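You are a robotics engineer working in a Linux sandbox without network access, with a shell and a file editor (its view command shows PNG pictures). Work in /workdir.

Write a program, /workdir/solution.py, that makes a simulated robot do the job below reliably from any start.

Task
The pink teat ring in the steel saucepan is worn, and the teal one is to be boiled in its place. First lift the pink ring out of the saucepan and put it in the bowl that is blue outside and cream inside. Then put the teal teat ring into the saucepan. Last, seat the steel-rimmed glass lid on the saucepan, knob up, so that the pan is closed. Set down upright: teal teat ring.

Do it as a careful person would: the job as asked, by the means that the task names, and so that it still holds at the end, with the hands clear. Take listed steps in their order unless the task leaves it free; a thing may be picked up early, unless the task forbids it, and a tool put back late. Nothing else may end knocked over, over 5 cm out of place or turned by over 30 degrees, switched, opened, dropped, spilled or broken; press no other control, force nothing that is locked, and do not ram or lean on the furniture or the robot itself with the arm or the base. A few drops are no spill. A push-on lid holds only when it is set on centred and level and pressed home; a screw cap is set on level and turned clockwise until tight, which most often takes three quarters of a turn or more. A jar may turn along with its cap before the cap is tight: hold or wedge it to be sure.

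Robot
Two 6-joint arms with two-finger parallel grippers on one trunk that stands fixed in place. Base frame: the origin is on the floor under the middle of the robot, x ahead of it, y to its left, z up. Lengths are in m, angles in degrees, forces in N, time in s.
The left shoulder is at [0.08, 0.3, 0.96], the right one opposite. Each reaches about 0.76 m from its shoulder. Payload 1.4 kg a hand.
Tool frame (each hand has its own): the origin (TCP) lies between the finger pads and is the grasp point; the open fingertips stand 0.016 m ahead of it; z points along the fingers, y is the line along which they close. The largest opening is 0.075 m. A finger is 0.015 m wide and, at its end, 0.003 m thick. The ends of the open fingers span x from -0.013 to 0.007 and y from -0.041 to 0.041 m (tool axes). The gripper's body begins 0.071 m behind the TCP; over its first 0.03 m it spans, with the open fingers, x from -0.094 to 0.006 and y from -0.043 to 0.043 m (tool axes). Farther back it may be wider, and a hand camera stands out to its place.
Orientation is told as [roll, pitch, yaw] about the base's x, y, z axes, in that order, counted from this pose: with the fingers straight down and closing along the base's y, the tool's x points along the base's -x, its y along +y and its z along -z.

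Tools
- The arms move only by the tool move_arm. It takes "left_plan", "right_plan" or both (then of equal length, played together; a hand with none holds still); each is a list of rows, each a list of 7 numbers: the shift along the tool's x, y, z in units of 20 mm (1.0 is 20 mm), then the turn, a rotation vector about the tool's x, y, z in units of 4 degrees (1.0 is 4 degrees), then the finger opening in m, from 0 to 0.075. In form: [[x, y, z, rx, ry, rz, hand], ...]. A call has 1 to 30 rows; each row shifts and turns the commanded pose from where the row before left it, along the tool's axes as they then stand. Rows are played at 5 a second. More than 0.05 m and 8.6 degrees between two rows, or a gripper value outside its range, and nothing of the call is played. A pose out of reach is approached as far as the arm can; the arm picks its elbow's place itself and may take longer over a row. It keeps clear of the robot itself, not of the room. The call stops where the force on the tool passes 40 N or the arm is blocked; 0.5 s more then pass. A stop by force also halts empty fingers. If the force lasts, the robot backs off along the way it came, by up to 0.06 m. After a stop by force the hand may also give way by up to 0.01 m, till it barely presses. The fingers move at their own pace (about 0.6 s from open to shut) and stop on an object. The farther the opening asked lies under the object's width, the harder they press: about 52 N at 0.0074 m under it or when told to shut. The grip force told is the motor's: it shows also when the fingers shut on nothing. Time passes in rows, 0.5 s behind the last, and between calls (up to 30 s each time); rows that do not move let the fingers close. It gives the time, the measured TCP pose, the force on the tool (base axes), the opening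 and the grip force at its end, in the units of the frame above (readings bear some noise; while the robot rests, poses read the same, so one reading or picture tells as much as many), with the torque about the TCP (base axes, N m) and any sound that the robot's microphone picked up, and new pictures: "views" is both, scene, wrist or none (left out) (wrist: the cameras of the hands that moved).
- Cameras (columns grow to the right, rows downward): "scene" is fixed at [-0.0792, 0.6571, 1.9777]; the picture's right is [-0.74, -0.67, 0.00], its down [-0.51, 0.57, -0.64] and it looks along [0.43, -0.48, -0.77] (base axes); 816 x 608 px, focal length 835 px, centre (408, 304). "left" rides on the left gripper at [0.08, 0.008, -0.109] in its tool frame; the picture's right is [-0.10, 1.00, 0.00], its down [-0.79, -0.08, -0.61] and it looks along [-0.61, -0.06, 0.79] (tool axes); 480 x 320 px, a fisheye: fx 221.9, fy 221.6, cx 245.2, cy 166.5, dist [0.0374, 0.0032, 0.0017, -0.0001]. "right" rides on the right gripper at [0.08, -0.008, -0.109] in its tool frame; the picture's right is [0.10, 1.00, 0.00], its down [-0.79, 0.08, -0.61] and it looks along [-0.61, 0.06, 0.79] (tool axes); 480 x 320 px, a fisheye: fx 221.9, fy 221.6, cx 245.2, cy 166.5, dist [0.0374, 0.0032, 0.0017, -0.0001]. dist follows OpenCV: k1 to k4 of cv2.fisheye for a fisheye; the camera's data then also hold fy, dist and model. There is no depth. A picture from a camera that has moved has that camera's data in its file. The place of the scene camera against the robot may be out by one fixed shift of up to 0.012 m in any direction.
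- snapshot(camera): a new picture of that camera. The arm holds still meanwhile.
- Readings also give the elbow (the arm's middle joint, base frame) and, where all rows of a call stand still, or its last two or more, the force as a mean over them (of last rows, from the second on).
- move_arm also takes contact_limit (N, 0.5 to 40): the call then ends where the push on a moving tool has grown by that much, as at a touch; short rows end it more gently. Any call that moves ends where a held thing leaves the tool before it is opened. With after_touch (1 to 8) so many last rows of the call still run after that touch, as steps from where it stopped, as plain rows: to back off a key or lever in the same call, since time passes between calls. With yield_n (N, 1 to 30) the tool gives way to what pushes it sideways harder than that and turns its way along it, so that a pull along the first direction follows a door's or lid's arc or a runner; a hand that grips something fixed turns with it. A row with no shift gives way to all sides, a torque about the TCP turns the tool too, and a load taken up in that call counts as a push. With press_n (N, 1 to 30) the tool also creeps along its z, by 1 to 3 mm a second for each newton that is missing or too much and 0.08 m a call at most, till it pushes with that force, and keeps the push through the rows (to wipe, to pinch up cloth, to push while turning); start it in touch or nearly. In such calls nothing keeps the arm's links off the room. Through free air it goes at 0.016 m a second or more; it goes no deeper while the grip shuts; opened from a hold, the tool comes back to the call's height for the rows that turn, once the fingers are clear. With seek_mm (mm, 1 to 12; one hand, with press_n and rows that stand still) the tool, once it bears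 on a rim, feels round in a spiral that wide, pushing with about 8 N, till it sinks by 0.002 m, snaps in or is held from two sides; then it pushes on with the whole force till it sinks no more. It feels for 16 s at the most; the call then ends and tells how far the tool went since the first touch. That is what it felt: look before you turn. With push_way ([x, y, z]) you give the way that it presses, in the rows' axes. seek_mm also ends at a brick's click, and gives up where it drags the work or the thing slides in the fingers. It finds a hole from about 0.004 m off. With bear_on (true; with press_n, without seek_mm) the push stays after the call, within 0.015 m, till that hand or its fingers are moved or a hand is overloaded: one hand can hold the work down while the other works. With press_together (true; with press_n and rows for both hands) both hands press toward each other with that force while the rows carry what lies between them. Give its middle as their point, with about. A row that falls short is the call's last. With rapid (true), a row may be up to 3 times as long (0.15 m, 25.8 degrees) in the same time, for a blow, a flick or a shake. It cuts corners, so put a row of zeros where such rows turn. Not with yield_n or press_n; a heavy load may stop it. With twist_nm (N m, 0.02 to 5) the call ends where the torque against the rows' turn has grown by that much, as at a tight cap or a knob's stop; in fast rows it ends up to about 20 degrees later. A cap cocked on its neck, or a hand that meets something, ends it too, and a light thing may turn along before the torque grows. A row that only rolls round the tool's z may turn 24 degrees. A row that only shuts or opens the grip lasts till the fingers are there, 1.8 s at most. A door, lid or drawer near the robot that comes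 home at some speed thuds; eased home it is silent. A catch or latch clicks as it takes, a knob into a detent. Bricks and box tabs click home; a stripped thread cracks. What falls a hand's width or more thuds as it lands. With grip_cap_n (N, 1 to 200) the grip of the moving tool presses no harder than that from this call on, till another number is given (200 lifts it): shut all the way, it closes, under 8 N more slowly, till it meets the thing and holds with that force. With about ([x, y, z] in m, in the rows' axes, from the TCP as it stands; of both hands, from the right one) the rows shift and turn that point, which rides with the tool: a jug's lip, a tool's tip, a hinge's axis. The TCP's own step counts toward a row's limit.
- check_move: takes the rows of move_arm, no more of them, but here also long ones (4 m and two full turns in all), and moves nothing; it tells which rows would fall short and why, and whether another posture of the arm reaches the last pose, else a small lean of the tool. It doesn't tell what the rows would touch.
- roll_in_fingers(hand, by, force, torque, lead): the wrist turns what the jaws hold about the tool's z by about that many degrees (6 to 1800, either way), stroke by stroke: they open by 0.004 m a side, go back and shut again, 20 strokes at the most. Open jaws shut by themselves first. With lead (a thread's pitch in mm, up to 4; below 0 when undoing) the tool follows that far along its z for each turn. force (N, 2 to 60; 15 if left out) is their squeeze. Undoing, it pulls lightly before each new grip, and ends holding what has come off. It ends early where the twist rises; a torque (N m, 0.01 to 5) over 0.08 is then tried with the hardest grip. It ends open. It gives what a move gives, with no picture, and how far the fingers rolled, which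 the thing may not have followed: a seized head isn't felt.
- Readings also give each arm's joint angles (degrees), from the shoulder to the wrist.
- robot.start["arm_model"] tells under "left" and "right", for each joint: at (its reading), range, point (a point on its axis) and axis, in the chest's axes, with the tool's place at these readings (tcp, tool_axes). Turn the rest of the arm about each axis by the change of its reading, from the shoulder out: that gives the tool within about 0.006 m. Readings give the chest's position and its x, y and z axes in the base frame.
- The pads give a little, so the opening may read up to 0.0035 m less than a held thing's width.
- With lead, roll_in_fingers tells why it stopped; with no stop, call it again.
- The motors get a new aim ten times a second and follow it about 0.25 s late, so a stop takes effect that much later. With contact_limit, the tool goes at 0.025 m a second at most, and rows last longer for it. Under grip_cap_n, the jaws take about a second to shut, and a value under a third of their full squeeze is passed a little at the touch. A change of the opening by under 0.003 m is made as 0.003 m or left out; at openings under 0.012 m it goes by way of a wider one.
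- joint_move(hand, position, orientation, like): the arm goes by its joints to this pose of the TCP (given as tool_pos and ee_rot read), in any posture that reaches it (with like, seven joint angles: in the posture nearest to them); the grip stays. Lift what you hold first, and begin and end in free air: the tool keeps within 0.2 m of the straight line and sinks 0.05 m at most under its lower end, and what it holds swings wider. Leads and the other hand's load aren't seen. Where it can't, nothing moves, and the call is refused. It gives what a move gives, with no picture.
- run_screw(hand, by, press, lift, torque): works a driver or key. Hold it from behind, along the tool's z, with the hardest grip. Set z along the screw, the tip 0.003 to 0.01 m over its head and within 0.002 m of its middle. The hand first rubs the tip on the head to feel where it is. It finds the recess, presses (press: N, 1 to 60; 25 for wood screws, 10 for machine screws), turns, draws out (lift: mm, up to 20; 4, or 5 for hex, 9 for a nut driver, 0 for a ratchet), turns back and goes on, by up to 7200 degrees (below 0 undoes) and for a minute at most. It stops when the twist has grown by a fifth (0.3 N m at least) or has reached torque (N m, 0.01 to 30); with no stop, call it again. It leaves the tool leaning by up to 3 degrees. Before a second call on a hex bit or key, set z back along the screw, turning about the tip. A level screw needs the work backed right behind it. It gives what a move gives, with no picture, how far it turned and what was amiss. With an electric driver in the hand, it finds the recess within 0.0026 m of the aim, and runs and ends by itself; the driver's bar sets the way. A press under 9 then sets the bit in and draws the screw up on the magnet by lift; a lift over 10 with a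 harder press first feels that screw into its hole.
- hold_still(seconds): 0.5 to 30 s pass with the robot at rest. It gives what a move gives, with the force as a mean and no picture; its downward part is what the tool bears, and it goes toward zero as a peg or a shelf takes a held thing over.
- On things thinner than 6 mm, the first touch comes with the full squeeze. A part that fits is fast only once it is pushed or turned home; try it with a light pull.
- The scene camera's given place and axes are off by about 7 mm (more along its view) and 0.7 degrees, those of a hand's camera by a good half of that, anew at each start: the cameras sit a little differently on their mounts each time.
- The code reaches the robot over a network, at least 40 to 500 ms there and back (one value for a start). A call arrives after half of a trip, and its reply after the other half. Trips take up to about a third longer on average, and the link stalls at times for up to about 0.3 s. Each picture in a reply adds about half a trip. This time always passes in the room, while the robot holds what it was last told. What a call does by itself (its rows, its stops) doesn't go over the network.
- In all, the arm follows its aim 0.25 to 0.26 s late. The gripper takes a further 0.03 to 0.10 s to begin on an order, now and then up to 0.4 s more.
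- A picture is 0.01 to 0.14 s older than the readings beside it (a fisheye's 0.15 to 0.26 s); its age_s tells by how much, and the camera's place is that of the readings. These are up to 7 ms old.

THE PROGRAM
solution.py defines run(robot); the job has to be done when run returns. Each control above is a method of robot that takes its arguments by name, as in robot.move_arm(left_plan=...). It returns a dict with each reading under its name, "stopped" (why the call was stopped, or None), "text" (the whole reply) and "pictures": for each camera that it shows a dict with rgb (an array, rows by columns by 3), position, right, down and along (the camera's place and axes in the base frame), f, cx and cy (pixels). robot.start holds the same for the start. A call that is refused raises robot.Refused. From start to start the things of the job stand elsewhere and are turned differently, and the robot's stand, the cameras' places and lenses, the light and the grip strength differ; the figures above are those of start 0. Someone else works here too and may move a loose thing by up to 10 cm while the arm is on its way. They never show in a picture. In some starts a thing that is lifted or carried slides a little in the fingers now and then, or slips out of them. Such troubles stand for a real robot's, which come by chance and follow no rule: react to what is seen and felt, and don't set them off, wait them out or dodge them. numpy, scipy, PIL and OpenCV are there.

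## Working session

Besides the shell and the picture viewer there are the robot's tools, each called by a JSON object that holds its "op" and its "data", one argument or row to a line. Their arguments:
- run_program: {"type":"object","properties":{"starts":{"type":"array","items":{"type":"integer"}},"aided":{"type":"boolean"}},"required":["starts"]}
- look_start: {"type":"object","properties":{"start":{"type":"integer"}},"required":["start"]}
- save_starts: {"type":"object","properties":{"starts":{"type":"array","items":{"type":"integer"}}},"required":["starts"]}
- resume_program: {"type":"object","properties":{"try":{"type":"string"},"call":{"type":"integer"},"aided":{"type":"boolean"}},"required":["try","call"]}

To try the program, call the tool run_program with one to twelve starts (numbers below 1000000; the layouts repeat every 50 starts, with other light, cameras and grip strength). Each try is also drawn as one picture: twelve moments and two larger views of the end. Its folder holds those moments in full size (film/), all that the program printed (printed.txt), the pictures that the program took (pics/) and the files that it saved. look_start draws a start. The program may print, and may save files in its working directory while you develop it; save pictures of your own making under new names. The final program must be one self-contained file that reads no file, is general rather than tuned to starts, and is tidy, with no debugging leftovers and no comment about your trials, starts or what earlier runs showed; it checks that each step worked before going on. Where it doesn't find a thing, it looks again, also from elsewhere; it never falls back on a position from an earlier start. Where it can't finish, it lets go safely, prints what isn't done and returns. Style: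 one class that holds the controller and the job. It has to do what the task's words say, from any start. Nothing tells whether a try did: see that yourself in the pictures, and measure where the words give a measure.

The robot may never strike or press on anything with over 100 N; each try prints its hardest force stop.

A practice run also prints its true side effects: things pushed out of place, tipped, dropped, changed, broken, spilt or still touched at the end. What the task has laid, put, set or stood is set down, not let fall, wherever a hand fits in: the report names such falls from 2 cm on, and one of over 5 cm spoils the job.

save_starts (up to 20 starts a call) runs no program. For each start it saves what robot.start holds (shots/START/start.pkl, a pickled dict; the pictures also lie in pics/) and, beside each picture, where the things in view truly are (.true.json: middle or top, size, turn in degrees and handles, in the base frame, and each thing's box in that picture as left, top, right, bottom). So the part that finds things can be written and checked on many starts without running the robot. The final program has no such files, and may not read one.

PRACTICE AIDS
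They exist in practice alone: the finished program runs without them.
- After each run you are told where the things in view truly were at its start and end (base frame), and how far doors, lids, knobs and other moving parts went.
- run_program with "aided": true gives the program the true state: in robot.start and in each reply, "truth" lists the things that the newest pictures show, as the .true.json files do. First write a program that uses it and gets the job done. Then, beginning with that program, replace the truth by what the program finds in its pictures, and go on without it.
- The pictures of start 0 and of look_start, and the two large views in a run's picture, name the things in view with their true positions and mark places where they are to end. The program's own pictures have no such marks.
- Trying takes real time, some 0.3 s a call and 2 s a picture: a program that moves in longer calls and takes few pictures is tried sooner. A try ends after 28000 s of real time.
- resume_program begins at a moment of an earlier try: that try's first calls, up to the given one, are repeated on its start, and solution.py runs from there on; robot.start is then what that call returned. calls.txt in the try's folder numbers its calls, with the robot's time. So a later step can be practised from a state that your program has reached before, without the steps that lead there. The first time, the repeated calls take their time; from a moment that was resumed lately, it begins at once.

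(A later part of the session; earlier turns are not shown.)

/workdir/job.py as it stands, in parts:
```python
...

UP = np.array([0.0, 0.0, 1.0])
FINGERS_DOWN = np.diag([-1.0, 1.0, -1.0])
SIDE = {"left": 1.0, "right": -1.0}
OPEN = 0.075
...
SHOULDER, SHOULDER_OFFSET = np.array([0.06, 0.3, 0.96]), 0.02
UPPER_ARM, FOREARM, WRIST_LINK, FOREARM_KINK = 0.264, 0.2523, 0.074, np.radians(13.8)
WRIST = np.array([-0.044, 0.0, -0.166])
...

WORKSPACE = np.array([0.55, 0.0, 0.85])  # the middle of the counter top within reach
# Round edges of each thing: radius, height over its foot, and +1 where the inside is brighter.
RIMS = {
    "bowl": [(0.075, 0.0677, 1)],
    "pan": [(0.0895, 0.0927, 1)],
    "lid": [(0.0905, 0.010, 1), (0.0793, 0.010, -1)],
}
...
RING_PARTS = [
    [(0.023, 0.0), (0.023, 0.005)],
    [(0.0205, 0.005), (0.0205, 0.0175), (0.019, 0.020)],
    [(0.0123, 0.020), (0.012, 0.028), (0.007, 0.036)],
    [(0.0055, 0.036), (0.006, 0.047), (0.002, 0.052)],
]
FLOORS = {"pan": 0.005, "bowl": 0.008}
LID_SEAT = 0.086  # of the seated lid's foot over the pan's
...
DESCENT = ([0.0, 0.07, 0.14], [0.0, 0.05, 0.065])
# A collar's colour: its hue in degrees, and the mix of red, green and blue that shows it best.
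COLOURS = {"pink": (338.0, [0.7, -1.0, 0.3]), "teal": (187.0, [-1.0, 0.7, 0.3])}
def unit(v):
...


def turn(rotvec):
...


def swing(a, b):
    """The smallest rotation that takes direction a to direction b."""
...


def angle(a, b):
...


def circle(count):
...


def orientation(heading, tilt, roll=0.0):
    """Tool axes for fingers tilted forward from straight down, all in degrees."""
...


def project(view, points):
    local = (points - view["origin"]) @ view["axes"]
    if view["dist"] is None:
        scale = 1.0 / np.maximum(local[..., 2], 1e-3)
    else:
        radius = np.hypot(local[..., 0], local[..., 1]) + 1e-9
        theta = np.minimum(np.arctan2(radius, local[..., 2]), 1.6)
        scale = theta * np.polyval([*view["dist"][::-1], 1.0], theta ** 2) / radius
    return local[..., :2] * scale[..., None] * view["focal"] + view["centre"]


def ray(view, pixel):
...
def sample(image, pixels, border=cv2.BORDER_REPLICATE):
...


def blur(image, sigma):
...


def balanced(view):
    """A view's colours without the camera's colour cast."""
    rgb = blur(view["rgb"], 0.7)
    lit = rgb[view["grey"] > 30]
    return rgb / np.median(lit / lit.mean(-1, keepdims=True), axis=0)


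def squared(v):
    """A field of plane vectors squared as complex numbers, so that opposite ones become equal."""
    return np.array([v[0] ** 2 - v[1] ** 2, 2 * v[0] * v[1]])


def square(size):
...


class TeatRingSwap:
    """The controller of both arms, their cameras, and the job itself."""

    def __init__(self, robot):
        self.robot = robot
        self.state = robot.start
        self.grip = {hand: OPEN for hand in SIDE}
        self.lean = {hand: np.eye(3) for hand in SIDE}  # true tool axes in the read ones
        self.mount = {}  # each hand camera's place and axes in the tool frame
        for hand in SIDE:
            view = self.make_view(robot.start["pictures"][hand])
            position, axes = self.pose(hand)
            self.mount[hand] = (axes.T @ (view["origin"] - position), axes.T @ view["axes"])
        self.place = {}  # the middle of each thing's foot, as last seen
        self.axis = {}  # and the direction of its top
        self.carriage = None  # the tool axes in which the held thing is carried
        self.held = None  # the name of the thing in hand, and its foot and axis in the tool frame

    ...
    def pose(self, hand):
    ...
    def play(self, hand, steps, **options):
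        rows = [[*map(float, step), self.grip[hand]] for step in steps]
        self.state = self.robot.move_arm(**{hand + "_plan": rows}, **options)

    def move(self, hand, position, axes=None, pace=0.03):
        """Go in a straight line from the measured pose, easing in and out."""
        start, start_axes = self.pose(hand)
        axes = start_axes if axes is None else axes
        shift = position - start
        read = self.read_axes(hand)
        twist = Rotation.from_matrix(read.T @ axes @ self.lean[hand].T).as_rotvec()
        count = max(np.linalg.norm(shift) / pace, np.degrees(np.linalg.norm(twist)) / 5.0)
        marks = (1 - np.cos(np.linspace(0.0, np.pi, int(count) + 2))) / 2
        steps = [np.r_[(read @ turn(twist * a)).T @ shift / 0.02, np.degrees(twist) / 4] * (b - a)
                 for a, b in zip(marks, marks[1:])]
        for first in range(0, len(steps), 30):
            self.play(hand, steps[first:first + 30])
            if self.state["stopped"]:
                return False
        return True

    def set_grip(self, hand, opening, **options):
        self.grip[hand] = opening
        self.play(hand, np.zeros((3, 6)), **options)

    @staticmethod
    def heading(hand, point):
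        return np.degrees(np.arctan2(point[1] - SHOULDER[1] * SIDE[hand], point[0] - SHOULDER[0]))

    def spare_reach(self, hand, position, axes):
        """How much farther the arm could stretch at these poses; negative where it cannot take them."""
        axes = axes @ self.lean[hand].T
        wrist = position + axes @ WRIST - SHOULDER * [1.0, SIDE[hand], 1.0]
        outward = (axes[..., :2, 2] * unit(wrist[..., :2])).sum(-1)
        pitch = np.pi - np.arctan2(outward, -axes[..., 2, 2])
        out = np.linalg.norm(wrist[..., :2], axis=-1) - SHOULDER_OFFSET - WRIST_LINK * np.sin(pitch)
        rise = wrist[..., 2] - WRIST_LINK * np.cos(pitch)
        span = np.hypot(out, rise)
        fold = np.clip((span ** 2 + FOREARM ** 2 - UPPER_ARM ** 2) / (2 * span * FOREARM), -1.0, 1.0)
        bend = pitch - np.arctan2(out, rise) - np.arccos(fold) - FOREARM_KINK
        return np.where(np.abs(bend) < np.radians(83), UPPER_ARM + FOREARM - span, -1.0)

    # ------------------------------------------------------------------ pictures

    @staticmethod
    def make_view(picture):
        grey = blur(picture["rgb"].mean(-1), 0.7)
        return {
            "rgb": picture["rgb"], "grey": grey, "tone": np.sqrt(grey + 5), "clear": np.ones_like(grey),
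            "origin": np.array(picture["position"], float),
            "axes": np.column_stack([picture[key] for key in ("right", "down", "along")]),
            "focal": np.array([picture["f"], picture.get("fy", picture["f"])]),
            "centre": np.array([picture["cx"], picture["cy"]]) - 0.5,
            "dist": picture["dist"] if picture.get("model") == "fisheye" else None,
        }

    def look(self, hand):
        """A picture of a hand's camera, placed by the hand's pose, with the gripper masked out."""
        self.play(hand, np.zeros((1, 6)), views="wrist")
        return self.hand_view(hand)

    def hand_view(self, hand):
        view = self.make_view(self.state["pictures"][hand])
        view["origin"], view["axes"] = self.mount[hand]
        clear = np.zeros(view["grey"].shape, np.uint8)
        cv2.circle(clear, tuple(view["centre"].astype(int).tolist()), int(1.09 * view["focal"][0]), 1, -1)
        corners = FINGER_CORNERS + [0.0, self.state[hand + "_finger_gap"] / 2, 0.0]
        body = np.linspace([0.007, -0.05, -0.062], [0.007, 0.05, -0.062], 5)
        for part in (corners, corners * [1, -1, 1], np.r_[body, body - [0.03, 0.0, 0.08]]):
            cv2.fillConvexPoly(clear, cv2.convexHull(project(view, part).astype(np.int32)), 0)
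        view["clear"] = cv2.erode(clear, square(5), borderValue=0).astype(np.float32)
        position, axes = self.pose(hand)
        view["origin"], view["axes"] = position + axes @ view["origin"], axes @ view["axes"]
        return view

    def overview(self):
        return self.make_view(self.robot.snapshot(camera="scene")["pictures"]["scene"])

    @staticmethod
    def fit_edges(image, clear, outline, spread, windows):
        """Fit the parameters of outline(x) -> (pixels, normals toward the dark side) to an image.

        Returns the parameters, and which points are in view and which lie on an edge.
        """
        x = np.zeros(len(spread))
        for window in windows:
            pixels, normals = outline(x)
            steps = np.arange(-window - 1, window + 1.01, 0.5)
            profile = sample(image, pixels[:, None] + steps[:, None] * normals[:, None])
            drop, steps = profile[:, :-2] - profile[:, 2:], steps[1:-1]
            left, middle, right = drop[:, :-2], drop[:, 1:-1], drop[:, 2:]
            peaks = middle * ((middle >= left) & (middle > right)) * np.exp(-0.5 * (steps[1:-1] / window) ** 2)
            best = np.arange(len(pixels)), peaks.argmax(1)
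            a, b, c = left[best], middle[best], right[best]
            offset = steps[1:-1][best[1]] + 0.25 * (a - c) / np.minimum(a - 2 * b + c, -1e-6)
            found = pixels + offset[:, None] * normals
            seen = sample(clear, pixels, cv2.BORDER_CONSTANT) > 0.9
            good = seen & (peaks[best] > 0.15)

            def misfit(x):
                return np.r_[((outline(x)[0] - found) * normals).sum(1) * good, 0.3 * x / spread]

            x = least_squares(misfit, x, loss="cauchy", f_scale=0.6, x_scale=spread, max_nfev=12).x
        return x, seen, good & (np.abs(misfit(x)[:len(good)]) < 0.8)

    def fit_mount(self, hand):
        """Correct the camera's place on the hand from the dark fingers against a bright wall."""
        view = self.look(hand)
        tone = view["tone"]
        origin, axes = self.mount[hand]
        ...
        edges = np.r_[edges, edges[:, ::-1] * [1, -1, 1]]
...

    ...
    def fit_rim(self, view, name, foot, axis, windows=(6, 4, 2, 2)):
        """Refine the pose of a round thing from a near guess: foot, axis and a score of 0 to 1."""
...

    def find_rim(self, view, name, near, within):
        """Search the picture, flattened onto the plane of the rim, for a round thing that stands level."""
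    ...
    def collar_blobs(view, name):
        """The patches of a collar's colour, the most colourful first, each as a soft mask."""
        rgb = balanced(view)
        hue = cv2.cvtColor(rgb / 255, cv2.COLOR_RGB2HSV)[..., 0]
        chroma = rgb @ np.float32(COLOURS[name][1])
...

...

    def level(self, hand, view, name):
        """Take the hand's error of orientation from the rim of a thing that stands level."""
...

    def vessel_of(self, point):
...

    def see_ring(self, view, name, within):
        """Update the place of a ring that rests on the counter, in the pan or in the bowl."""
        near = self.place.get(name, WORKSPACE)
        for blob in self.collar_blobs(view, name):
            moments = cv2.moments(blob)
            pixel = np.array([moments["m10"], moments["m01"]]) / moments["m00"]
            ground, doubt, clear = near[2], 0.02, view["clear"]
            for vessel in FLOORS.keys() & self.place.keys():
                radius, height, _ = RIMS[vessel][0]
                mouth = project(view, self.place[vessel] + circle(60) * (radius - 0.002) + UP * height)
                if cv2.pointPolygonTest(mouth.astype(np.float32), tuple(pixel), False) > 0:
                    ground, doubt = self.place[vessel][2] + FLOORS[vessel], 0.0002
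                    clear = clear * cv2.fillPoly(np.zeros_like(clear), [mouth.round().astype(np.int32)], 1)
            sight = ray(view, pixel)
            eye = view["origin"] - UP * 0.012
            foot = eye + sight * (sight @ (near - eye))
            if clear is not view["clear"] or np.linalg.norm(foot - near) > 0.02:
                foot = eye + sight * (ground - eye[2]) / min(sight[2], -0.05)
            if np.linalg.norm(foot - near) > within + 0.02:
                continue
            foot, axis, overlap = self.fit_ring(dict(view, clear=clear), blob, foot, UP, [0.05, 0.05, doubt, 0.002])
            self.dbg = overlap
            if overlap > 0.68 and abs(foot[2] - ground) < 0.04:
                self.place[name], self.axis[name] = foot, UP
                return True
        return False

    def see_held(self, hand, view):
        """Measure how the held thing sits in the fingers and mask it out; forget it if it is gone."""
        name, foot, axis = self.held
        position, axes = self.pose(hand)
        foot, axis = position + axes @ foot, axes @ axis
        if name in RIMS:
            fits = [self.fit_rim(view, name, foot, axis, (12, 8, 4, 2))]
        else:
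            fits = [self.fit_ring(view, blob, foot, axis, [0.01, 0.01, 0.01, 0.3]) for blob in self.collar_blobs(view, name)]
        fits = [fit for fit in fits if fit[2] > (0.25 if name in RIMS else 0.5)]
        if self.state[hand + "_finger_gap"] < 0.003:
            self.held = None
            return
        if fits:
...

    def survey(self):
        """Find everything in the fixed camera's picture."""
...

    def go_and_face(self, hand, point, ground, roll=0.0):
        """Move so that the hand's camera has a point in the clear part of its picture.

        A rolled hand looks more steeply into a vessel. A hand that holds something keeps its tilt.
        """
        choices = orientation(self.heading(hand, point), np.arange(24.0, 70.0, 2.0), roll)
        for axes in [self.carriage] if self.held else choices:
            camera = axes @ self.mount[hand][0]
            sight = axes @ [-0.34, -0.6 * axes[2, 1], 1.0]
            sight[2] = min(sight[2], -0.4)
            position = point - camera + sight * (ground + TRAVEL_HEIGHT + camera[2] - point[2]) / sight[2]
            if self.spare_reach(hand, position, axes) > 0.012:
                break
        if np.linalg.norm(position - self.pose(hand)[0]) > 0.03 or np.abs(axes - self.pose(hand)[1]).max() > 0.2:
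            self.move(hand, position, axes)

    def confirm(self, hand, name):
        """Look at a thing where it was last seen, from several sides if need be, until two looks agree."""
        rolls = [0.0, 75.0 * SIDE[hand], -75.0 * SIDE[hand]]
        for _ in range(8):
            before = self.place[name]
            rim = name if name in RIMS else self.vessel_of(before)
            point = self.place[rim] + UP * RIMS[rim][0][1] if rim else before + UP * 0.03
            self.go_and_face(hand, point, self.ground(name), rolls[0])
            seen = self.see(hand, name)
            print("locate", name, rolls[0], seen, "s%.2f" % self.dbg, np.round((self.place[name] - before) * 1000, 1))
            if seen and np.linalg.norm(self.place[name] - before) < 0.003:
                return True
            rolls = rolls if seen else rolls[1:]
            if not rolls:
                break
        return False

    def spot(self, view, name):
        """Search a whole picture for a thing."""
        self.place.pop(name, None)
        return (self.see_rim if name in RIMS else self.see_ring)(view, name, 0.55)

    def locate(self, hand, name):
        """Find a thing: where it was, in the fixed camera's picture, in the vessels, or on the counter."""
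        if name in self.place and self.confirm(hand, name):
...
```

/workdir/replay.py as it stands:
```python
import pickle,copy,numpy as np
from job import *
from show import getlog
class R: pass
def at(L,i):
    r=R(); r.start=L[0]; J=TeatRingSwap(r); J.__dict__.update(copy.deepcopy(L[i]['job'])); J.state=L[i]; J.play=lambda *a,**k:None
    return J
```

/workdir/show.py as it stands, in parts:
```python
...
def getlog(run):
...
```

```bash
cd /workdir && cp job.py v4.py && python - <<'E'
s=open('job.py').read()
def rep(a,b,cnt=1):
    global s
    assert s.count(a)>=1,a
    s=s.replace(a,b)
def between(a,b,new):
    global s
    i=s.index(a); j=s.index(b,i) if b else len(s)
    s=s[:i]+new+s[j:]

between('FLOORS = {','# A collar\'s colour','''RING_LYING = np.radians(117.0)  # how far from upright a fallen ring comes to rest
FLOORS = {"pan": 0.005, "bowl": 0.008}
LID_SEAT = 0.086  # of the seated lid's foot over the pan's
PAN_HANDLE = np.linspace([0.1, 0.08], [0.245, 0.09], 10)  # radius and height along its middle
# What the hand has to keep clear of: hoops of inner radius, outer radius and height.
HOOPS = {
    "pan": [(0.082, 0.090, 0.093), (0.0, 0.085, 0.005)],
    "bowl": [(0.067, 0.075, 0.068), (0.05, 0.07, 0.035), (0.035, 0.06, 0.016), (0.0, 0.05, 0.008)],
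    "lid": [(0.0, 0.091, 0.013), (0.0, 0.07, 0.023), (0.0, 0.045, 0.031), (0.0, 0.02, 0.058)],
    "pink": [(0.0, 0.023, 0.052)],
    "teal": [(0.0, 0.023, 0.052)],
}
# Where a thing can be gripped: the height over its foot, and the opening that goes round it there.
GRIPS = {"teat": (0.045, 0.045), "dome": (0.028, 0.04), "collar": (0.012, 0.062), "knob": (0.048, OPEN)}
BITE = np.array([0.002, 0.0, 0.007])  # where that point is to lie in the tool frame
TRAVEL_HEIGHT = 0.185
# The way down to a thing, as heights and how far back the hand is there. It ends in a forward
# sweep, so that no joint turns round in its play on the last stretch.
DESCENT = ([0.0, 0.07, 0.14], [0.0, 0.05, 0.065])
SELF_RIGHTING = 40.0  # a ring let go at up to this lean, in degrees, falls onto its foot
''')

rep('''def project(view, points):''','''def dip(name, axis):
    """How far the lowest point of a leaning ring or lid lies under the middle of its foot."""
    radius, height = np.array([(0.08, 0.0)] if name == "lid" else sum(RING_PARTS, [])).T
    return (np.linalg.norm(axis[..., :2], axis=-1, keepdims=True) * radius - axis[..., 2:] * height).max(-1)


def leaning(tilt, count):
    """Directions all round that lean from upright by an angle in radians."""
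    return circle(count) * np.sin(tilt) + UP * np.cos(tilt)


def project(view, points):''')

rep('''        self.carriage = None ''','''        self.handle = np.zeros(72)  # the evidence for each direction of the pan's handle
        self.part = "teat"  # the part by which the thing in hand, or the next, is gripped
        self.carriage = None ''')

rep('''        self.state = self.robot.move_arm(**{hand + "_plan": rows}, **options)
''','''        self.state = self.robot.move_arm(**{hand + "_plan": rows}, **options)
        if self.held and (self.state[hand + "_finger_gap"] < 0.003 or "left the tool" in str(self.state["stopped"])):
            print("NOTE lost", self.held[0])
            self.place.pop(self.held[0])
            self.held = None
''')
rep('''            if self.state["stopped"]:
                return False
        return True
''','''            if self.state["stopped"]:
                return False
        reached, reached_axes = self.pose(hand)
        return np.linalg.norm(reached - position) < 0.035 and np.abs(reached_axes - axes).max() < 0.2

    def travel(self, hand, position, axes):
        """Go to a pose above the things, by way of a drawn-in pose if the straight way is out of reach."""
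        start, start_axes = self.pose(hand)
        way = np.linspace(0.1, 0.9, 9)[:, None]
        turns = start_axes @ Rotation.from_rotvec(way * Rotation.from_matrix(start_axes.T @ axes).as_rotvec()).as_matrix()
        if self.spare_reach(hand, start + way * (position - start), turns).min() < 0.002:
            middle = (start + position) / 2
            outward = (middle - self.shoulder(hand)) * LEVEL
            middle += unit(outward) * np.clip(np.linalg.norm(outward) - 0.08, 0.3, 0.55) - outward
            print("NOTE detour")
            if not self.move(hand, middle, orientation(self.heading(hand, middle), 40.0)):
                return False
        return self.move(hand, position, axes)
''')
rep('UP = np.array([0.0, 0.0, 1.0])\n','UP = np.array([0.0, 0.0, 1.0])\nLEVEL = np.array([1.0, 1.0, 0.0])\n')
between('    @staticmethod\n    def heading','    # ------------------------------------------------------------------ pictures','''    @staticmethod
    def shoulder(hand):
        return SHOULDER * [1.0, SIDE[hand], 1.0]

    def heading(self, hand, point):
        outward = point - self.shoulder(hand)
        return np.degrees(np.arctan2(outward[..., 1], outward[..., 0]))

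    def spare_reach(self, hand, position, axes):
        """How much farther the arm could stretch at these poses; negative where it cannot take them."""
        axes = axes @ self.lean[hand].T
        x, y, z = np.moveaxis(axes, -1, 0)
        wrist = position + axes @ WRIST - self.shoulder(hand)
        outward = unit(wrist * LEVEL)
        pitch = np.pi - np.arctan2((z * outward).sum(-1), -z[..., 2])
        out = np.linalg.norm(wrist[..., :2], axis=-1) - SHOULDER_OFFSET - WRIST_LINK * np.sin(pitch)
        rise = wrist[..., 2] - WRIST_LINK * np.cos(pitch)
        span = np.hypot(out, rise)
        fold = np.clip((span ** 2 + FOREARM ** 2 - UPPER_ARM ** 2) / (2 * span * FOREARM), -1.0, 1.0)
        bend = pitch - np.arctan2(out, rise) - np.arccos(fold) - FOREARM_KINK
        unrolled = np.cross(np.cross(UP, outward), z)
        roll = np.arctan2((y * unrolled).sum(-1), (x * unrolled).sum(-1))
        in_range = (np.abs(bend) < np.radians(83)) & (np.abs(roll) < np.radians(112))
        return np.where(in_range, UPPER_ARM + FOREARM - span, -1.0)

''')

# ---- rims
between('    def find_rim(self','    @staticmethod\n    def collar_blobs','''    def find_rim(self, view, name, near, within, axis=UP):
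        """Search the picture, flattened onto the plane of the rim, for a round thing: its fits."""
        cell, (radius, height, _) = 0.002, RIMS[name][0]
        cells = int((within + radius) / cell) + 10
        grid = np.mgrid[-cells:cells + 1, -cells:cells + 1] * cell
        plane = near + np.dstack([*grid, 0 * grid[0] + height]) @ swing(UP, axis).T
        pixels = project(view, plane)
        slope = np.array(np.gradient(blur(sample(view["tone"], pixels), 1.3)))
        slope *= sample(view["clear"], pixels, cv2.BORDER_CONSTANT) / (np.hypot(*slope) + 0.12)
        offsets = np.mgrid[-60:61, -60:61] * cell
        distance = np.hypot(*offsets) + 1e-9
        outward = offsets / distance
        above = (view["origin"] - plane[0, 0]) @ axis
        guesses = []
        for scale in np.arange(0.85, 1.16, 0.03):
            if abs(above / scale - above) > 0.035:
                continue
            bands = np.array([-sign * np.exp(-0.5 * ((distance - r * scale) / 0.0015) ** 2) for r, _, sign in RIMS[name]])
            # Squared slopes ignore which side is brighter, so that glare beside a rim does not hide it.
            kernels = np.r_[outward * bands.sum(0), squared(outward) * np.abs(bands).sum(0)] / np.abs(bands).sum()
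            score = sum(cv2.filter2D(s, -1, k.astype(np.float32), borderType=cv2.BORDER_CONSTANT)
                        for s, k in zip(np.r_[slope, squared(slope)], kernels))
            peak = (score == cv2.dilate(score, square(15))) & (np.hypot(*grid) < within)
            guesses += [(value, view["origin"] + (point - view["origin"]) / scale - axis * height)
                        for value, point in zip(score[peak], plane[peak])]
        fits = []
        for _, guess in sorted(guesses, key=lambda g: -g[0])[:8]:
            fits.append(self.fit_rim(view, name, guess, axis))
            if fits[-1][2] > 0.8 and self.could_be(view, name, *fits[-1][:2]):
                break
        return fits

    def could_be(self, view, name, foot, axis):
        """Whether a round edge at this pose can be the named thing, by its height, place and colours."""
        height = foot[2] - WORKSPACE[2]
        if name == "lid":
            by_pan = "pan" in self.place and np.linalg.norm((foot - self.place["pan"])[:2]) < 0.18
            if by_pan and (self.vessel_of(foot) == "pan" or angle(axis, UP) > 12):
                return 0.01 < height < LID_SEAT + 0.035 and angle(axis, UP) < 65
            return abs(height) < 0.035 and angle(axis, UP) < 20
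        if abs(height) > 0.035 or angle(axis, UP) > 12 or self.vessel_of(foot) not in (None, name):
            return False
        if name == "pan" or name in self.place:
            return True
        radius, height, _ = RIMS[name][0]
        inside, outside = (np.median(sample(view["grey"], project(view, foot + UP * height + circle(40) * radius * r)))
                           for r in (0.8, 1.2))
        wall = [foot + circle(60) * radius * r + UP * height * z for r, z in ((1.0, 0.95), (0.95, 0.7), (0.85, 0.45))]
        red, green, blue = np.moveaxis(view["colour"], -1, 0)
        blueness = sample((blue - np.maximum(red, green)) / (view["grey"] + 15), project(view, np.array(wall)))
        return inside > 1.3 * outside and (blueness > 0.2).mean() > 0.04

''')
between('def balanced(view)','def squared','')
rep('''        grey = blur(picture["rgb"].mean(-1), 0.7)
        return {
            "rgb": picture["rgb"], "grey": grey,''','''        colour = blur(picture["rgb"], 0.7)
        grey = colour.mean(-1)
        colour /= np.median(colour[grey > 30] / grey[grey > 30, None], axis=0)
        return {
            "colour": colour, "grey": grey,''')
rep('''        rgb = balanced(view)
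''','''        rgb = view["colour"]
''')

between('    @staticmethod\n    def fit_ring','    def level(self','''    @staticmethod
    def fit_ring(view, blob, foot, axis, spread):
        """Fit a ring's outline to a patch of colour: foot, axis and their overlap from 0 to 1.

        spread is how far the guess may be out: in x, y and z, in its lean and square to that.
        """
        rows, columns = np.nonzero(blob)
        stride = 1 + len(rows) // 2000
        rows, columns = np.mgrid[max(rows.min() - 8, 0):min(rows.max() + 9, blob.shape[0]):stride,
                                 max(columns.min() - 8, 0):min(columns.max() + 9, blob.shape[1]):stride]
        keep = view["clear"][rows, columns] > 0.5
        rows, columns = rows[keep], columns[keep]
        ways = circle(32)[:, :2].T
        extents, seen = np.c_[columns, rows] @ ways, blob[rows, columns]
        parts = [np.concatenate([circle(24) * r + UP * (z - 0.01) for r, z in part]) for part in [*RING_PARTS, RING_HOLLOW]]
        frame = Rotation.from_euler("ZY", [np.arctan2(axis[1], axis[0]), np.radians(angle(axis, UP))]).as_matrix()
        middle, spread = foot + 0.01 * axis, np.array(spread)

        def drawn(x, softness):
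            axes = frame @ turn([x[4], x[3], 0.0])
            cover = []
            for part in parts:
                hull = (project(view, middle + x[:3] + part @ axes.T) @ ways).max(0)
                cover.append(0.5 - 0.5 * np.tanh((extents - hull).max(1) / softness))
            flange, collar, dome, tip, hollow = cover
            facing = (view["origin"] - middle) @ axes[:, 2] / 0.02
            solid = np.maximum(flange, collar) * (1 - np.clip(facing, 0, 1) * np.maximum(dome, tip))
            return solid + (seen - solid) * hollow * np.clip(-facing, 0, 1)

        x = np.zeros(5)
        for softness in (3.0, 1.3):
            x = least_squares(lambda x: np.r_[drawn(x, softness) - seen, 0.7 * x / spread], x,
                              x_scale=[0.002, 0.002, 0.002, 0.1, 0.1], max_nfev=15, ftol=1e-3).x
        cover = drawn(x, 1.3)
        axis = frame @ turn([x[4], x[3], 0.0]) @ UP
        overlap = np.minimum(cover, seen).sum() / max(np.maximum(cover, seen).sum(), 1.0)
        return middle + x[:3] - 0.01 * axis, axis, overlap

    @staticmethod
    def teat_shows(view, foot, axis):
        """How clearly the amber teat is seen where a ring's pose puts it: 1 surely, -1 surely not."""
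        red, green, blue = np.moveaxis(view["colour"], -1, 0)
        amber = (np.minimum(red, green) - blue) / (view["grey"] + 15)
        teat = project(view, foot + np.linspace(0.025, 0.047, 6)[:, None] * axis)
        around = project(view, foot + 0.02 * axis + circle(24) @ view["axes"].T * 0.045)
        shown = sample(view["clear"], teat, cv2.BORDER_CONSTANT) > 0.5
        if (view["origin"] - foot) @ axis < 0.02:
            collar = np.r_[circle(16) * 0.023, circle(16) * 0.021 + UP * 0.02] @ swing(UP, axis).T
            hull = cv2.convexHull(project(view, foot + collar).astype(np.float32))
            shown &= [cv2.pointPolygonTest(hull, tuple(pixel), False) < 0 for pixel in teat]
        marks = np.clip((sample(amber, teat) - np.median(sample(amber, around))) / 0.05 - 1, -1, 1)
        return (marks * shown).sum() / max(shown.sum(), 3)

    # ------------------------------------------------------------------ finding things

    def see_rim(self, view, name, within, any_lean=False):
        """Update the place of the pan, the bowl or the lid from a picture."""
        near, fits = self.place.get(name, WORKSPACE), []
        self.dbg = 0
        if view["origin"][2] < near[2] + RIMS[name][0][1] + 0.02:
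            return False
        if name in self.place:
            foot, axis, score = self.fit_rim(view, name, near, self.axis[name])
            if angle(axis, self.axis[name]) < 8 and np.linalg.norm(foot - near) < 0.015:
                fits.append((foot, axis, score + 0.1 * (np.linalg.norm(foot - near) < 0.006)))
        if not fits or fits[0][2] < (0.65 if name == "lid" else 0.85):
            fits += self.find_rim(view, name, near, within, self.axis[name] if name in self.place else UP)
        if any_lean:
            for tilt, count, height in LID_LEANS:
                for axis in leaning(np.radians(tilt), count):
                    fits += self.find_rim(view, name, self.place["pan"] + UP * height, 0.17, axis)
        fits = [fit for fit in fits if fit[2] > 0.49 and self.could_be(view, name, *fit[:2])]
        if fits:
            self.place[name], self.axis[name], self.dbg = max(fits, key=lambda fit: fit[2])
            if name == "pan":
                self.see_handle(view)
        return bool(fits)

    def see_handle(self, view):
        """Add up where round the pan a bright bar shows."""
        ways = circle(len(self.handle))[:, None]
        middle = self.place["pan"] + ways * PAN_HANDLE[:, :1] + UP * PAN_HANDLE[:, 1:]
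        left, on, right = (project(view, middle + side * np.cross(UP, ways)) for side in (-0.02, 0.0, 0.02))
        contrast = sample(view["tone"], on) - np.maximum(sample(view["tone"], left), sample(view["tone"], right))
        self.handle += (np.clip(contrast, 0, 1) * sample(view["clear"], on, cv2.BORDER_CONSTANT)).mean(1) ** 2

''')
rep('RING_LYING =','RING_HOLLOW = [(0.0185, 0.0)]\nRING_LYING =')
rep('PAN_HANDLE =','# How a lid may lie on the pan or lean on it: its lean, how many directions to try, and its height.\nLID_LEANS = [(0, 1, 0.09), (13, 7, 0.085), (26, 12, 0.06), (39, 16, 0.055), (52, 20, 0.07)]\nPAN_HANDLE =')

between('    def see_ring(self','    def survey(self','''    def see_ring(self, view, name, within):
        """Update the pose of a ring that stands or lies on the counter, in the pan or in the bowl."""
        near = self.place[name] + 0.01 * self.axis[name] if name in self.place else WORKSPACE + 0.01 * UP
        counter = self.ground(name) if name in self.place else self.place.get("pan", WORKSPACE)[2]
        for blob in self.collar_blobs(view, name):
            moments = cv2.moments(blob)
            pixel = np.array([moments["m10"], moments["m01"]]) / moments["m00"]
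            floor, doubt, clear = counter, 0.02, view["clear"]
            for vessel in FLOORS.keys() & self.place.keys():
                radius, height, _ = RIMS[vessel][0]
                mouth = project(view, self.place[vessel] + circle(60) * (radius - 0.002) + UP * height)
                if cv2.pointPolygonTest(mouth.astype(np.float32), tuple(pixel), False) > 0:
                    floor, doubt = self.place[vessel][2] + FLOORS[vessel], 0.0002
                    clear = clear * cv2.fillPoly(np.zeros_like(clear), [mouth.round().astype(np.int32)], 1)
            sight, fits = ray(view, pixel), []
            for axis in [UP, *leaning(RING_LYING, 8)]:
                rest = floor + dip(name, axis)
                middle = view["origin"] + sight * (sight @ (near - view["origin"]))
                if clear is not view["clear"] or np.linalg.norm(middle - near) > 0.02:
                    drop = rest + 0.011 * axis[2] - view["origin"][2]
                    middle = view["origin"] + sight * drop / min(sight[2], -0.05)
                if np.linalg.norm(middle - near) > within + 0.02:
                    break
                spread = [0.05, 0.05, doubt, 0.002, 0.002 if axis is UP else 0.4]
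                foot, found, overlap = self.fit_ring(dict(view, clear=clear), blob, middle - 0.011 * axis, axis, spread)
                shows = self.teat_shows(dict(view, clear=clear), foot, found)
                self.trace.append((round(angle(found, UP)), round(np.degrees(np.arctan2(found[1], found[0]))), round(overlap, 2), round(shows, 2), round((foot[2] - rest) * 1000)))
                if overlap > 0.68 and abs(foot[2] - rest) < 0.04:
                    fits.append((overlap + 0.12 * shows + 0.04 * (axis is UP), foot, UP if axis is UP else found))
                    if axis is UP and overlap > 0.8 and shows > 0.6:
                        break
            if fits:
                self.dbg, self.place[name], self.axis[name] = max(fits, key=lambda fit: fit[0])
                return True
        return False

    def see_held(self, hand, view):
        """Measure how the held thing sits in the fingers and mask it out."""
        name, foot, axis = self.held
        position, axes = self.pose(hand)
        foot, axis = position + axes @ foot, axes @ axis
        if name in RIMS:
            fits = [self.fit_rim(view, name, foot, axis, (first, 8, 4, 2)) for first in (8, 20)]
        else:
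            spread = [0.01, 0.01, 0.01, 0.3, 0.3]
            fits = [self.fit_ring(view, blob, foot, axis, spread) for blob in self.collar_blobs(view, name)]
        fits = [fit for fit in fits if fit[2] > (0.3 if name in RIMS else 0.5)]
        if fits:
            foot, axis, score = max(fits, key=lambda fit: fit[2])
            self.held = name, axes.T @ (foot - position), axes.T @ axis
            print("  held", np.round((foot + axis * GRIPS[self.part][0] - position) @ axes * 1000, 1), np.round(axis @ axes * 57, 1), "s%.2f" % score, self.state[hand + "_finger_gap"])
        else:
            print("  held not seen")
        frame = swing(UP, axis)
        if name in RIMS:
            band = [project(view, foot + (circle(60) * r + UP * 0.01) @ frame.T) for r in (0.093, 0.076)]
            cv2.fillPoly(view["clear"], [edge.astype(np.int32) for edge in band], 0)
        else:
            body = np.r_[circle(16) * 0.025, circle(16) * 0.022 + UP * 0.02, [UP * 0.055]] @ frame.T
            cv2.fillConvexPoly(view["clear"], cv2.convexHull(project(view, foot + body).astype(np.int32)), 0)

    def see(self, hand, name, within=0.15):
        """Look for a thing with a hand's camera from where the hand is."""
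        view = self.look(hand)
        if self.held:
            self.see_held(hand, view)
        rim = name if name in RIMS else self.vessel_of(self.place[name])
        if rim:
            before = self.place[rim]
            if self.see_rim(view, rim, within):
                if rim != "lid" or self.lid_lies_flat():
                    self.level(hand, view, rim)
                if rim == name:
                    return True
                self.place[name] = self.place[name] + self.place[rim] - before
        return name in COLOURS and self.see_ring(view, name, within)

    def lid_lies_flat(self):
        return self.place["lid"][2] < WORKSPACE[2] + 0.035 and angle(self.axis["lid"], UP) < 7

''')
rep("    def __init__(self, robot):\n","    trace = []\n\n    def __init__(self, robot):\n")

between('    def go_and_face(self',None,'''    def go_and_face(self, hand, point, ground, roll=0.0):
        """Move so that the hand's camera has a point in the clear part of its picture.

        A rolled hand looks more steeply into a vessel. A hand that holds something keeps its tilt.
        """
        choices = orientation(self.heading(hand, point), np.arange(24.0, 70.0, 2.0), roll)
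        for axes in [self.carriage] if self.held else choices:
            camera = axes @ self.mount[hand][0]
            sight = axes @ [-0.34, -0.6 * axes[2, 1], 1.0]
            sight[2] = min(sight[2], -0.4)
            position = point - camera + sight * (ground + TRAVEL_HEIGHT + camera[2] - point[2]) / sight[2]
            if self.spare_reach(hand, position, axes) > 0.012:
                break
        if np.linalg.norm(position - self.pose(hand)[0]) > 0.03 or np.abs(axes - self.pose(hand)[1]).max() > 0.2:
            self.travel(hand, position, axes)

    def confirm(self, hand, name):
        """Look at a thing where it was last seen, from several sides if need be, until two looks agree."""
        rolls = [0.0, 75.0 * SIDE[hand], -75.0 * SIDE[hand]]
        for _ in range(8):
            before, axis = self.place[name], self.axis[name]
            rim = name if name in RIMS else self.vessel_of(before)
            point = self.place[rim] + UP * RIMS[rim][0][1] if rim else before + axis * 0.03
            self.go_and_face(hand, point, self.ground(name), rolls[0])
            seen = self.see(hand, name)
            print("locate", name, rolls[0], seen, "s%.2f" % self.dbg, np.round((self.place[name] - before) * 1000, 1), np.round(self.axis[name], 2))
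            if seen and np.linalg.norm(self.place[name] - before) < 0.003 and angle(self.axis[name], axis) < 8:
                return True
            rolls = rolls if seen else rolls[1:]
            if not rolls:
                break
        return False

    def spot(self, view, name):
        """Search a whole picture for a thing."""
        self.place.pop(name, None)
        if name in COLOURS:
            return self.see_ring(view, name, 0.55)
        by_pan = name == "lid" and "pan" in self.place
        return self.see_rim(view, name, 0.55) or by_pan and self.see_rim(view, name, 0.55, any_lean=True)

    def locate(self, hand, name):
        """Find a thing: where it was, in the fixed camera's picture, in the vessels, or on the counter."""
        if name in self.place and self.confirm(hand, name):
            return
        if not self.held:
            self.rest(hand)
        if self.spot(self.overview(), name) and self.confirm(hand, name):
            return
        for vessel in FLOORS if name in COLOURS else ():
            if vessel in self.place and self.place[vessel][1] * SIDE[hand] > -0.15:
                self.place[name], self.axis[name] = self.place[vessel] + UP * FLOORS[vessel], UP
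                if self.confirm(hand, name):
                    return
        for x, y, roll in SEARCH:
            self.go_and_face(hand, np.array([x, y * SIDE[hand], WORKSPACE[2]]), WORKSPACE[2], roll * SIDE[hand])
            if self.spot(self.look(hand), name) and self.confirm(hand, name):
                return
        raise Unfinished(f"the {name} was not found")

    # ------------------------------------------------------------------ choosing a pose

    def distance(self, points, ground, skip):
        """How far points are from the things on the counter."""
        height = points[..., 2] - ground
        distance = np.full(height.shape, 1.0)
        for name in self.place.keys() - {skip}:
            offset = points[..., :2] - self.place[name][:2]
            radius = np.linalg.norm(offset, axis=-1)
            for inner, outer, top in HOOPS[name]:
                across = np.maximum(radius - outer, inner - radius if inner else -1.0)
                over = height - top
                outside = np.hypot(np.maximum(across, 0), np.maximum(over, 0))
                distance = np.minimum(distance, outside + np.minimum(np.maximum(across, over), 0))
            if name == "pan":
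                way = circle(len(self.handle))[self.handle.argmax(), :2]
                along = np.clip(offset @ way, *PAN_HANDLE[[0, -1], 0])[..., None]
                aside = np.linalg.norm(offset - along * way, axis=-1)
                distance = np.minimum(distance, np.hypot(aside, height - PAN_HANDLE[:, 1].mean()) - 0.014)
        return distance

    def clearance(self, hand, positions, axes, opening, ground, skip):
        """The least room between the hand and what is around it along each path."""
        fingers = FINGER_BALLS + [0.0, opening / 2, 0.0, 0.0, 0.0]
        balls = np.r_[fingers, fingers * [1, -1, 1, 1, 1], HAND_BALLS * [1, SIDE[hand], 1, 1, 1]]
        points = positions[:, :, None] + (balls[:, :3] @ axes.transpose(0, 2, 1))[:, None]
        distance = np.minimum(self.distance(points, ground, skip), points[..., 2] - ground)
        return ((distance - balls[:, 3]) * balls[:, 4]).min((1, 2))

    @staticmethod
    def above(position, axes, height, sweep=True):
        """The point at a height on the way down to a pose."""
        forward = axes[..., 2] * LEVEL
        forward = forward / np.maximum(np.linalg.norm(forward, axis=-1, keepdims=True), 0.45)
        return position + UP * height - sweep * forward * np.interp(height, *DESCENT)

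    def gate(self, position, axes, ground, sweep=True):
        return self.above(position, axes, max(ground + TRAVEL_HEIGHT - position[2], 0.0), sweep)

    def hardship(self, hand, name, part, positions, axes, ground, sweep=True):
        """A cost for coming down to each pose with or for a thing: it grows as reach or room runs out."""
        rise = np.maximum(ground + TRAVEL_HEIGHT - positions[:, None, 2:], 0.0)
        path = self.above(positions[:, None], axes[:, None], rise * np.array([[0.0, 0.12, 0.3, 0.52, 1.0]]).T, sweep)
        reach = self.spare_reach(hand, path, axes[:, None]).min(1)
        room, able = np.zeros(len(reach)), reach > 0.001
        room[able] = self.clearance(hand, path[able], axes[able], GRIPS[part][1], ground, name)
        cost = (np.maximum(0.016 - reach, 0) / 0.0025) ** 2 + (np.maximum(0.018 - room, 0) / 0.002) ** 2
        self.dbg = reach, room
        return np.where(room > 0.001, cost, np.inf)

    def grip_point(self, name, part):
        return self.place[name] + self.axis[name] * GRIPS[part][0]

    def plan_grasp(self, hand, name, vessel):
        """How to take a standing thing so that it can also be set down in or on a vessel: cost, part, axes."""
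        part = "knob" if name == "lid" else "teat"
        veer, tilt, roll = np.mgrid[-20:21:10, 10:81:2, -45:46:5].reshape(3, -1).astype(float)
        cost = tilt / 10 + np.abs(veer) / 8 + (roll / 8) ** 2
        goal = self.place[vessel] + UP * (self.rest_height(name, vessel) + GRIPS[part][0])
        axes = orientation(self.heading(hand, goal) + veer, tilt, roll)
        later = self.hardship(hand, name, part, goal - axes @ BITE, axes, self.ground(vessel), name != "lid")
        cost += np.minimum(later, 60.0 if name == "lid" else 6.0)
        axes = swing(UP, self.axis[name]) @ orientation(self.heading(hand, self.place[name]) + veer, tilt, roll)
        cost += self.hardship(hand, name, part, self.grip_point(name, part) - axes @ BITE, axes, self.ground(name))
        best = cost.argmin()
        print(name, "plan", veer[best], tilt[best], roll[best], "cost %.1f reach %.4f room %.4f" % (cost[best], self.dbg[0][best], self.dbg[1][best]))
        return cost[best], part, axes[best]

    def plan_rescue(self, hand, name, part):
        """How to take a lying ring so that the hand can turn it as near upright as may be: cost, part, axes."""
        axis = self.axis[name]
        twist, spread, side = np.mgrid[-30:31:6, 60:171:4, -1:2:2].reshape(3, -1, 1).astype(float)
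        across = Rotation.from_rotvec(axis * np.radians(twist)).apply(unit(np.cross(UP, axis)))
        back = np.cos(np.radians(spread)) * axis + np.sin(np.radians(spread)) * np.cross(axis, across)
        axes = np.stack([np.cross(back, side * across), side * across, -back], -1)
        cost = self.hardship(hand, name, part, self.grip_point(name, part) - axes @ BITE, axes, self.ground(name))
        # Near the counter the hand can lean farther onto its camera's side than onto the other.
        left_over = np.maximum(spread[:, 0] - np.where(axis @ axes[..., 0].T < 0, 52.0, 43.0), 0.0)
        if name == "teal":
            cost += np.where(left_over < SELF_RIGHTING, (left_over / 10) ** 2, 40.0)
        cost += (twist[:, 0] / 10) ** 2 + angle(back, UP) / 15 + 12.0 * (part == "dome")
        best = cost.argmin()
        print(name, "rescue plan", part, twist[best], spread[best], "left", left_over[best], "cost %.1f reach %.4f room %.4f" % (cost[best], self.dbg[0][best], self.dbg[1][best]))
        return cost[best], part, axes[best]

    def end_pose(self, seat, axes):
        """Where the hand is when the thing in it touches down on a point."""
        name, foot, axis = self.held
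        axis = axes @ axis
        return seat + UP * dip(name, axis)[..., None] - axes @ foot - 0.012 * axis * LEVEL

    def plan_release(self, hand, vessel):
        """The tool axes that stand the held thing as upright in or on a vessel as reach and room allow."""
        name, _, axis = self.held
        veer, tilt, roll = np.mgrid[-20:21:10, 10:81:2, -70:71:5].reshape(3, -1).astype(float)
        axes = orientation(self.heading(hand, self.place[vessel]) + veer, tilt, roll)
        positions = self.end_pose(self.place[vessel] + UP * self.rest_height(name, vessel), axes)
        cost = self.hardship(hand, name, self.part, positions, axes, self.ground(vessel), name != "lid")
        off = angle(axes @ axis, UP)
        cost += (off / 2) ** 2 if name == "lid" else (np.minimum(off, 55) / 8) ** 2
        cost += np.abs(veer) / 8 + np.abs(roll) / 50
        i = cost.argmin(); print(name, "release", veer[i], tilt[i], roll[i], "cost %.1f reach %.4f room %.4f" % (cost[i], self.dbg[0][i], self.dbg[1][i]), "off %.1f" % off[i])
        return axes[cost.argmin()]

    def plan_standing(self, hand):
        """A free point of the counter and the tool axes for standing the held ring up there.

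        A ring that this grip cannot right is laid so that the next grip can.
        """
        name, _, axis = self.held
        ground, was = self.ground(name), self.place[name]
        steps = np.mgrid[-2:8, -2:8, 0:1].reshape(3, -1).T * [0.03, 0.03 * SIDE[hand], 0.0]
        spots = self.place["pan"] + [0.0, 0.1 * SIDE[hand], 0.0] + steps
        spots = np.r_[spots, was + np.mgrid[-1:2, -1:2, 0:1].reshape(3, -1).T * 0.03] * LEVEL + UP * ground
        free = self.distance(spots + UP * 0.005, ground, name)
        axes = orientation(self.heading(hand, spots)[:, None], np.array([24.0, 36.0, 48.0]))
        next_grasp = [self.hardship(hand, name, "teat", spots + UP * 0.05, axes[:, i], ground) for i in range(3)]
        worth = np.minimum(np.min(next_grasp, 0), 30.0) + (np.maximum(0.07 - free, 0) / 0.012) ** 2
        worth += np.linalg.norm(spots - was, axis=1) / 0.08
        spots, worth = spots[free > 0.03], worth[free > 0.03]
        heading, tilt = np.mgrid[0:360:15, -50:63:4].reshape(2, -1).astype(float)
        index, turned = np.mgrid[:len(spots), :len(tilt)].reshape(2, -1)
        spots, axes = spots[index], orientation(heading, tilt)[turned]
        off = angle(axes @ axis, UP)
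        outward = (spots - self.shoulder(hand)) * LEVEL
        awkward = 40 * np.maximum((axes @ axis * unit(outward)).sum(1) + 0.2, 0) + (np.maximum(off - 120, 0) / 5) ** 2
        awkward += (np.maximum(np.linalg.norm(outward, axis=1) - 0.42, 0) / 0.03) ** 2
        cost = worth[index] + np.where(off < SELF_RIGHTING + 5, (off / 8) ** 2, 70 + awkward)
        cost += self.hardship(hand, name, self.part, self.end_pose(spots, axes), axes, ground)
        i = cost.argmin(); print(name, "standing plan", np.round(spots[i], 3), heading[turned[i]], tilt[turned[i]], "cost %.1f reach %.4f room %.4f" % (cost[i], self.dbg[0][i], self.dbg[1][i]), "off %.1f" % off[i])
        return spots[cost.argmin()], axes[cost.argmin()]

    def ground(self, name):
        """The height of the counter under a thing."""
        if name in FLOORS:
            return self.place[name][2]
        vessel = self.vessel_of(self.place[name])
        if vessel or (name == "lid" and not self.lid_lies_flat()):
            return self.place.get(vessel or "pan", WORKSPACE)[2]
        return self.place[name][2] - dip(name, self.axis[name])

    @staticmethod
    def rest_height(name, vessel):
        return LID_SEAT if name == "lid" else FLOORS[vessel]

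    # ------------------------------------------------------------------ the steps

    def rest(self, hand):
        self.travel(hand, np.array([0.26, 0.33 * SIDE[hand], 1.05]), orientation(8 * SIDE[hand], 25.0))

    def prepare(self):
        """Raise the hands, find the things and calibrate the hand cameras."""
        for hand in SIDE:
            self.move(hand, self.pose(hand)[0] + UP * 0.15, orientation(0.0, 24.0))
            self.rest(hand)
        self.survey()
        for hand in SIDE:
            for tilt in (58.0, 70.0, 80.0):
                self.move(hand, np.array([0.40, 0.25 * SIDE[hand], 1.15]), orientation(-8 * SIDE[hand], tilt))
                if self.fit_mount(hand):
                    break
            self.rest(hand)

    def approach(self, hand, name, axes):
        """Bring the open fingers round a thing, looking on the way; False if that went amiss."""
        sightings, axis = 0, self.axis[name]
        for height in (0.07, 0.042, 0.018):
            before = self.place[name]
            target = self.above(self.grip_point(name, self.part) - axes @ BITE, axes, height)
            if not self.move(hand, target, axes if height > 0.05 else None, pace=0.015):
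                return False
            # So near the counter, a ring runs together with its reflection.
            seen = (height > 0.03 or self.part in ("teat", "knob")) and self.see(hand, name)
            sightings += seen
            position, axes = self.pose(hand)
            print(name, height, seen, "s%.2f" % (self.dbg if seen else 0), np.round((self.place[name] - before) * 1000, 1), np.round(self.axis[name], 2), "err", np.round((position - target) * 1000, 1))
            if np.linalg.norm(self.place[name] - before) > 0.02 or angle(self.axis[name], axis) > 20:
                return False
            if not (seen or self.vessel_of(before) or height > 0.05 or sightings > 1):
                return False
        for _ in range(2):
            if not self.move(hand, self.grip_point(name, self.part) - axes @ BITE, pace=0.015):
                return False
            position, axes = self.pose(hand)
            error = axes.T @ (self.grip_point(name, self.part) - position) - BITE
            print("NOTE", name, "final", np.round(error * 1000, 1))
            if (np.abs(error - [-0.002, 0.0, -0.003]) < [0.007, 0.005, 0.008]).all():
                return True
        return False

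    def lift(self, hand, ground):
        self.move(hand, self.gate(*self.pose(hand), ground), pace=0.015)

    def let_go(self, hand, ground):
        self.held = None
        self.set_grip(hand, GRIPS[self.part][1])
        self.lift(hand, ground)

    def pick(self, hand, name, vessel):
        """Take a thing and lift it; False if it is not in hand afterwards."""
        if angle(self.axis[name], UP) < 70:
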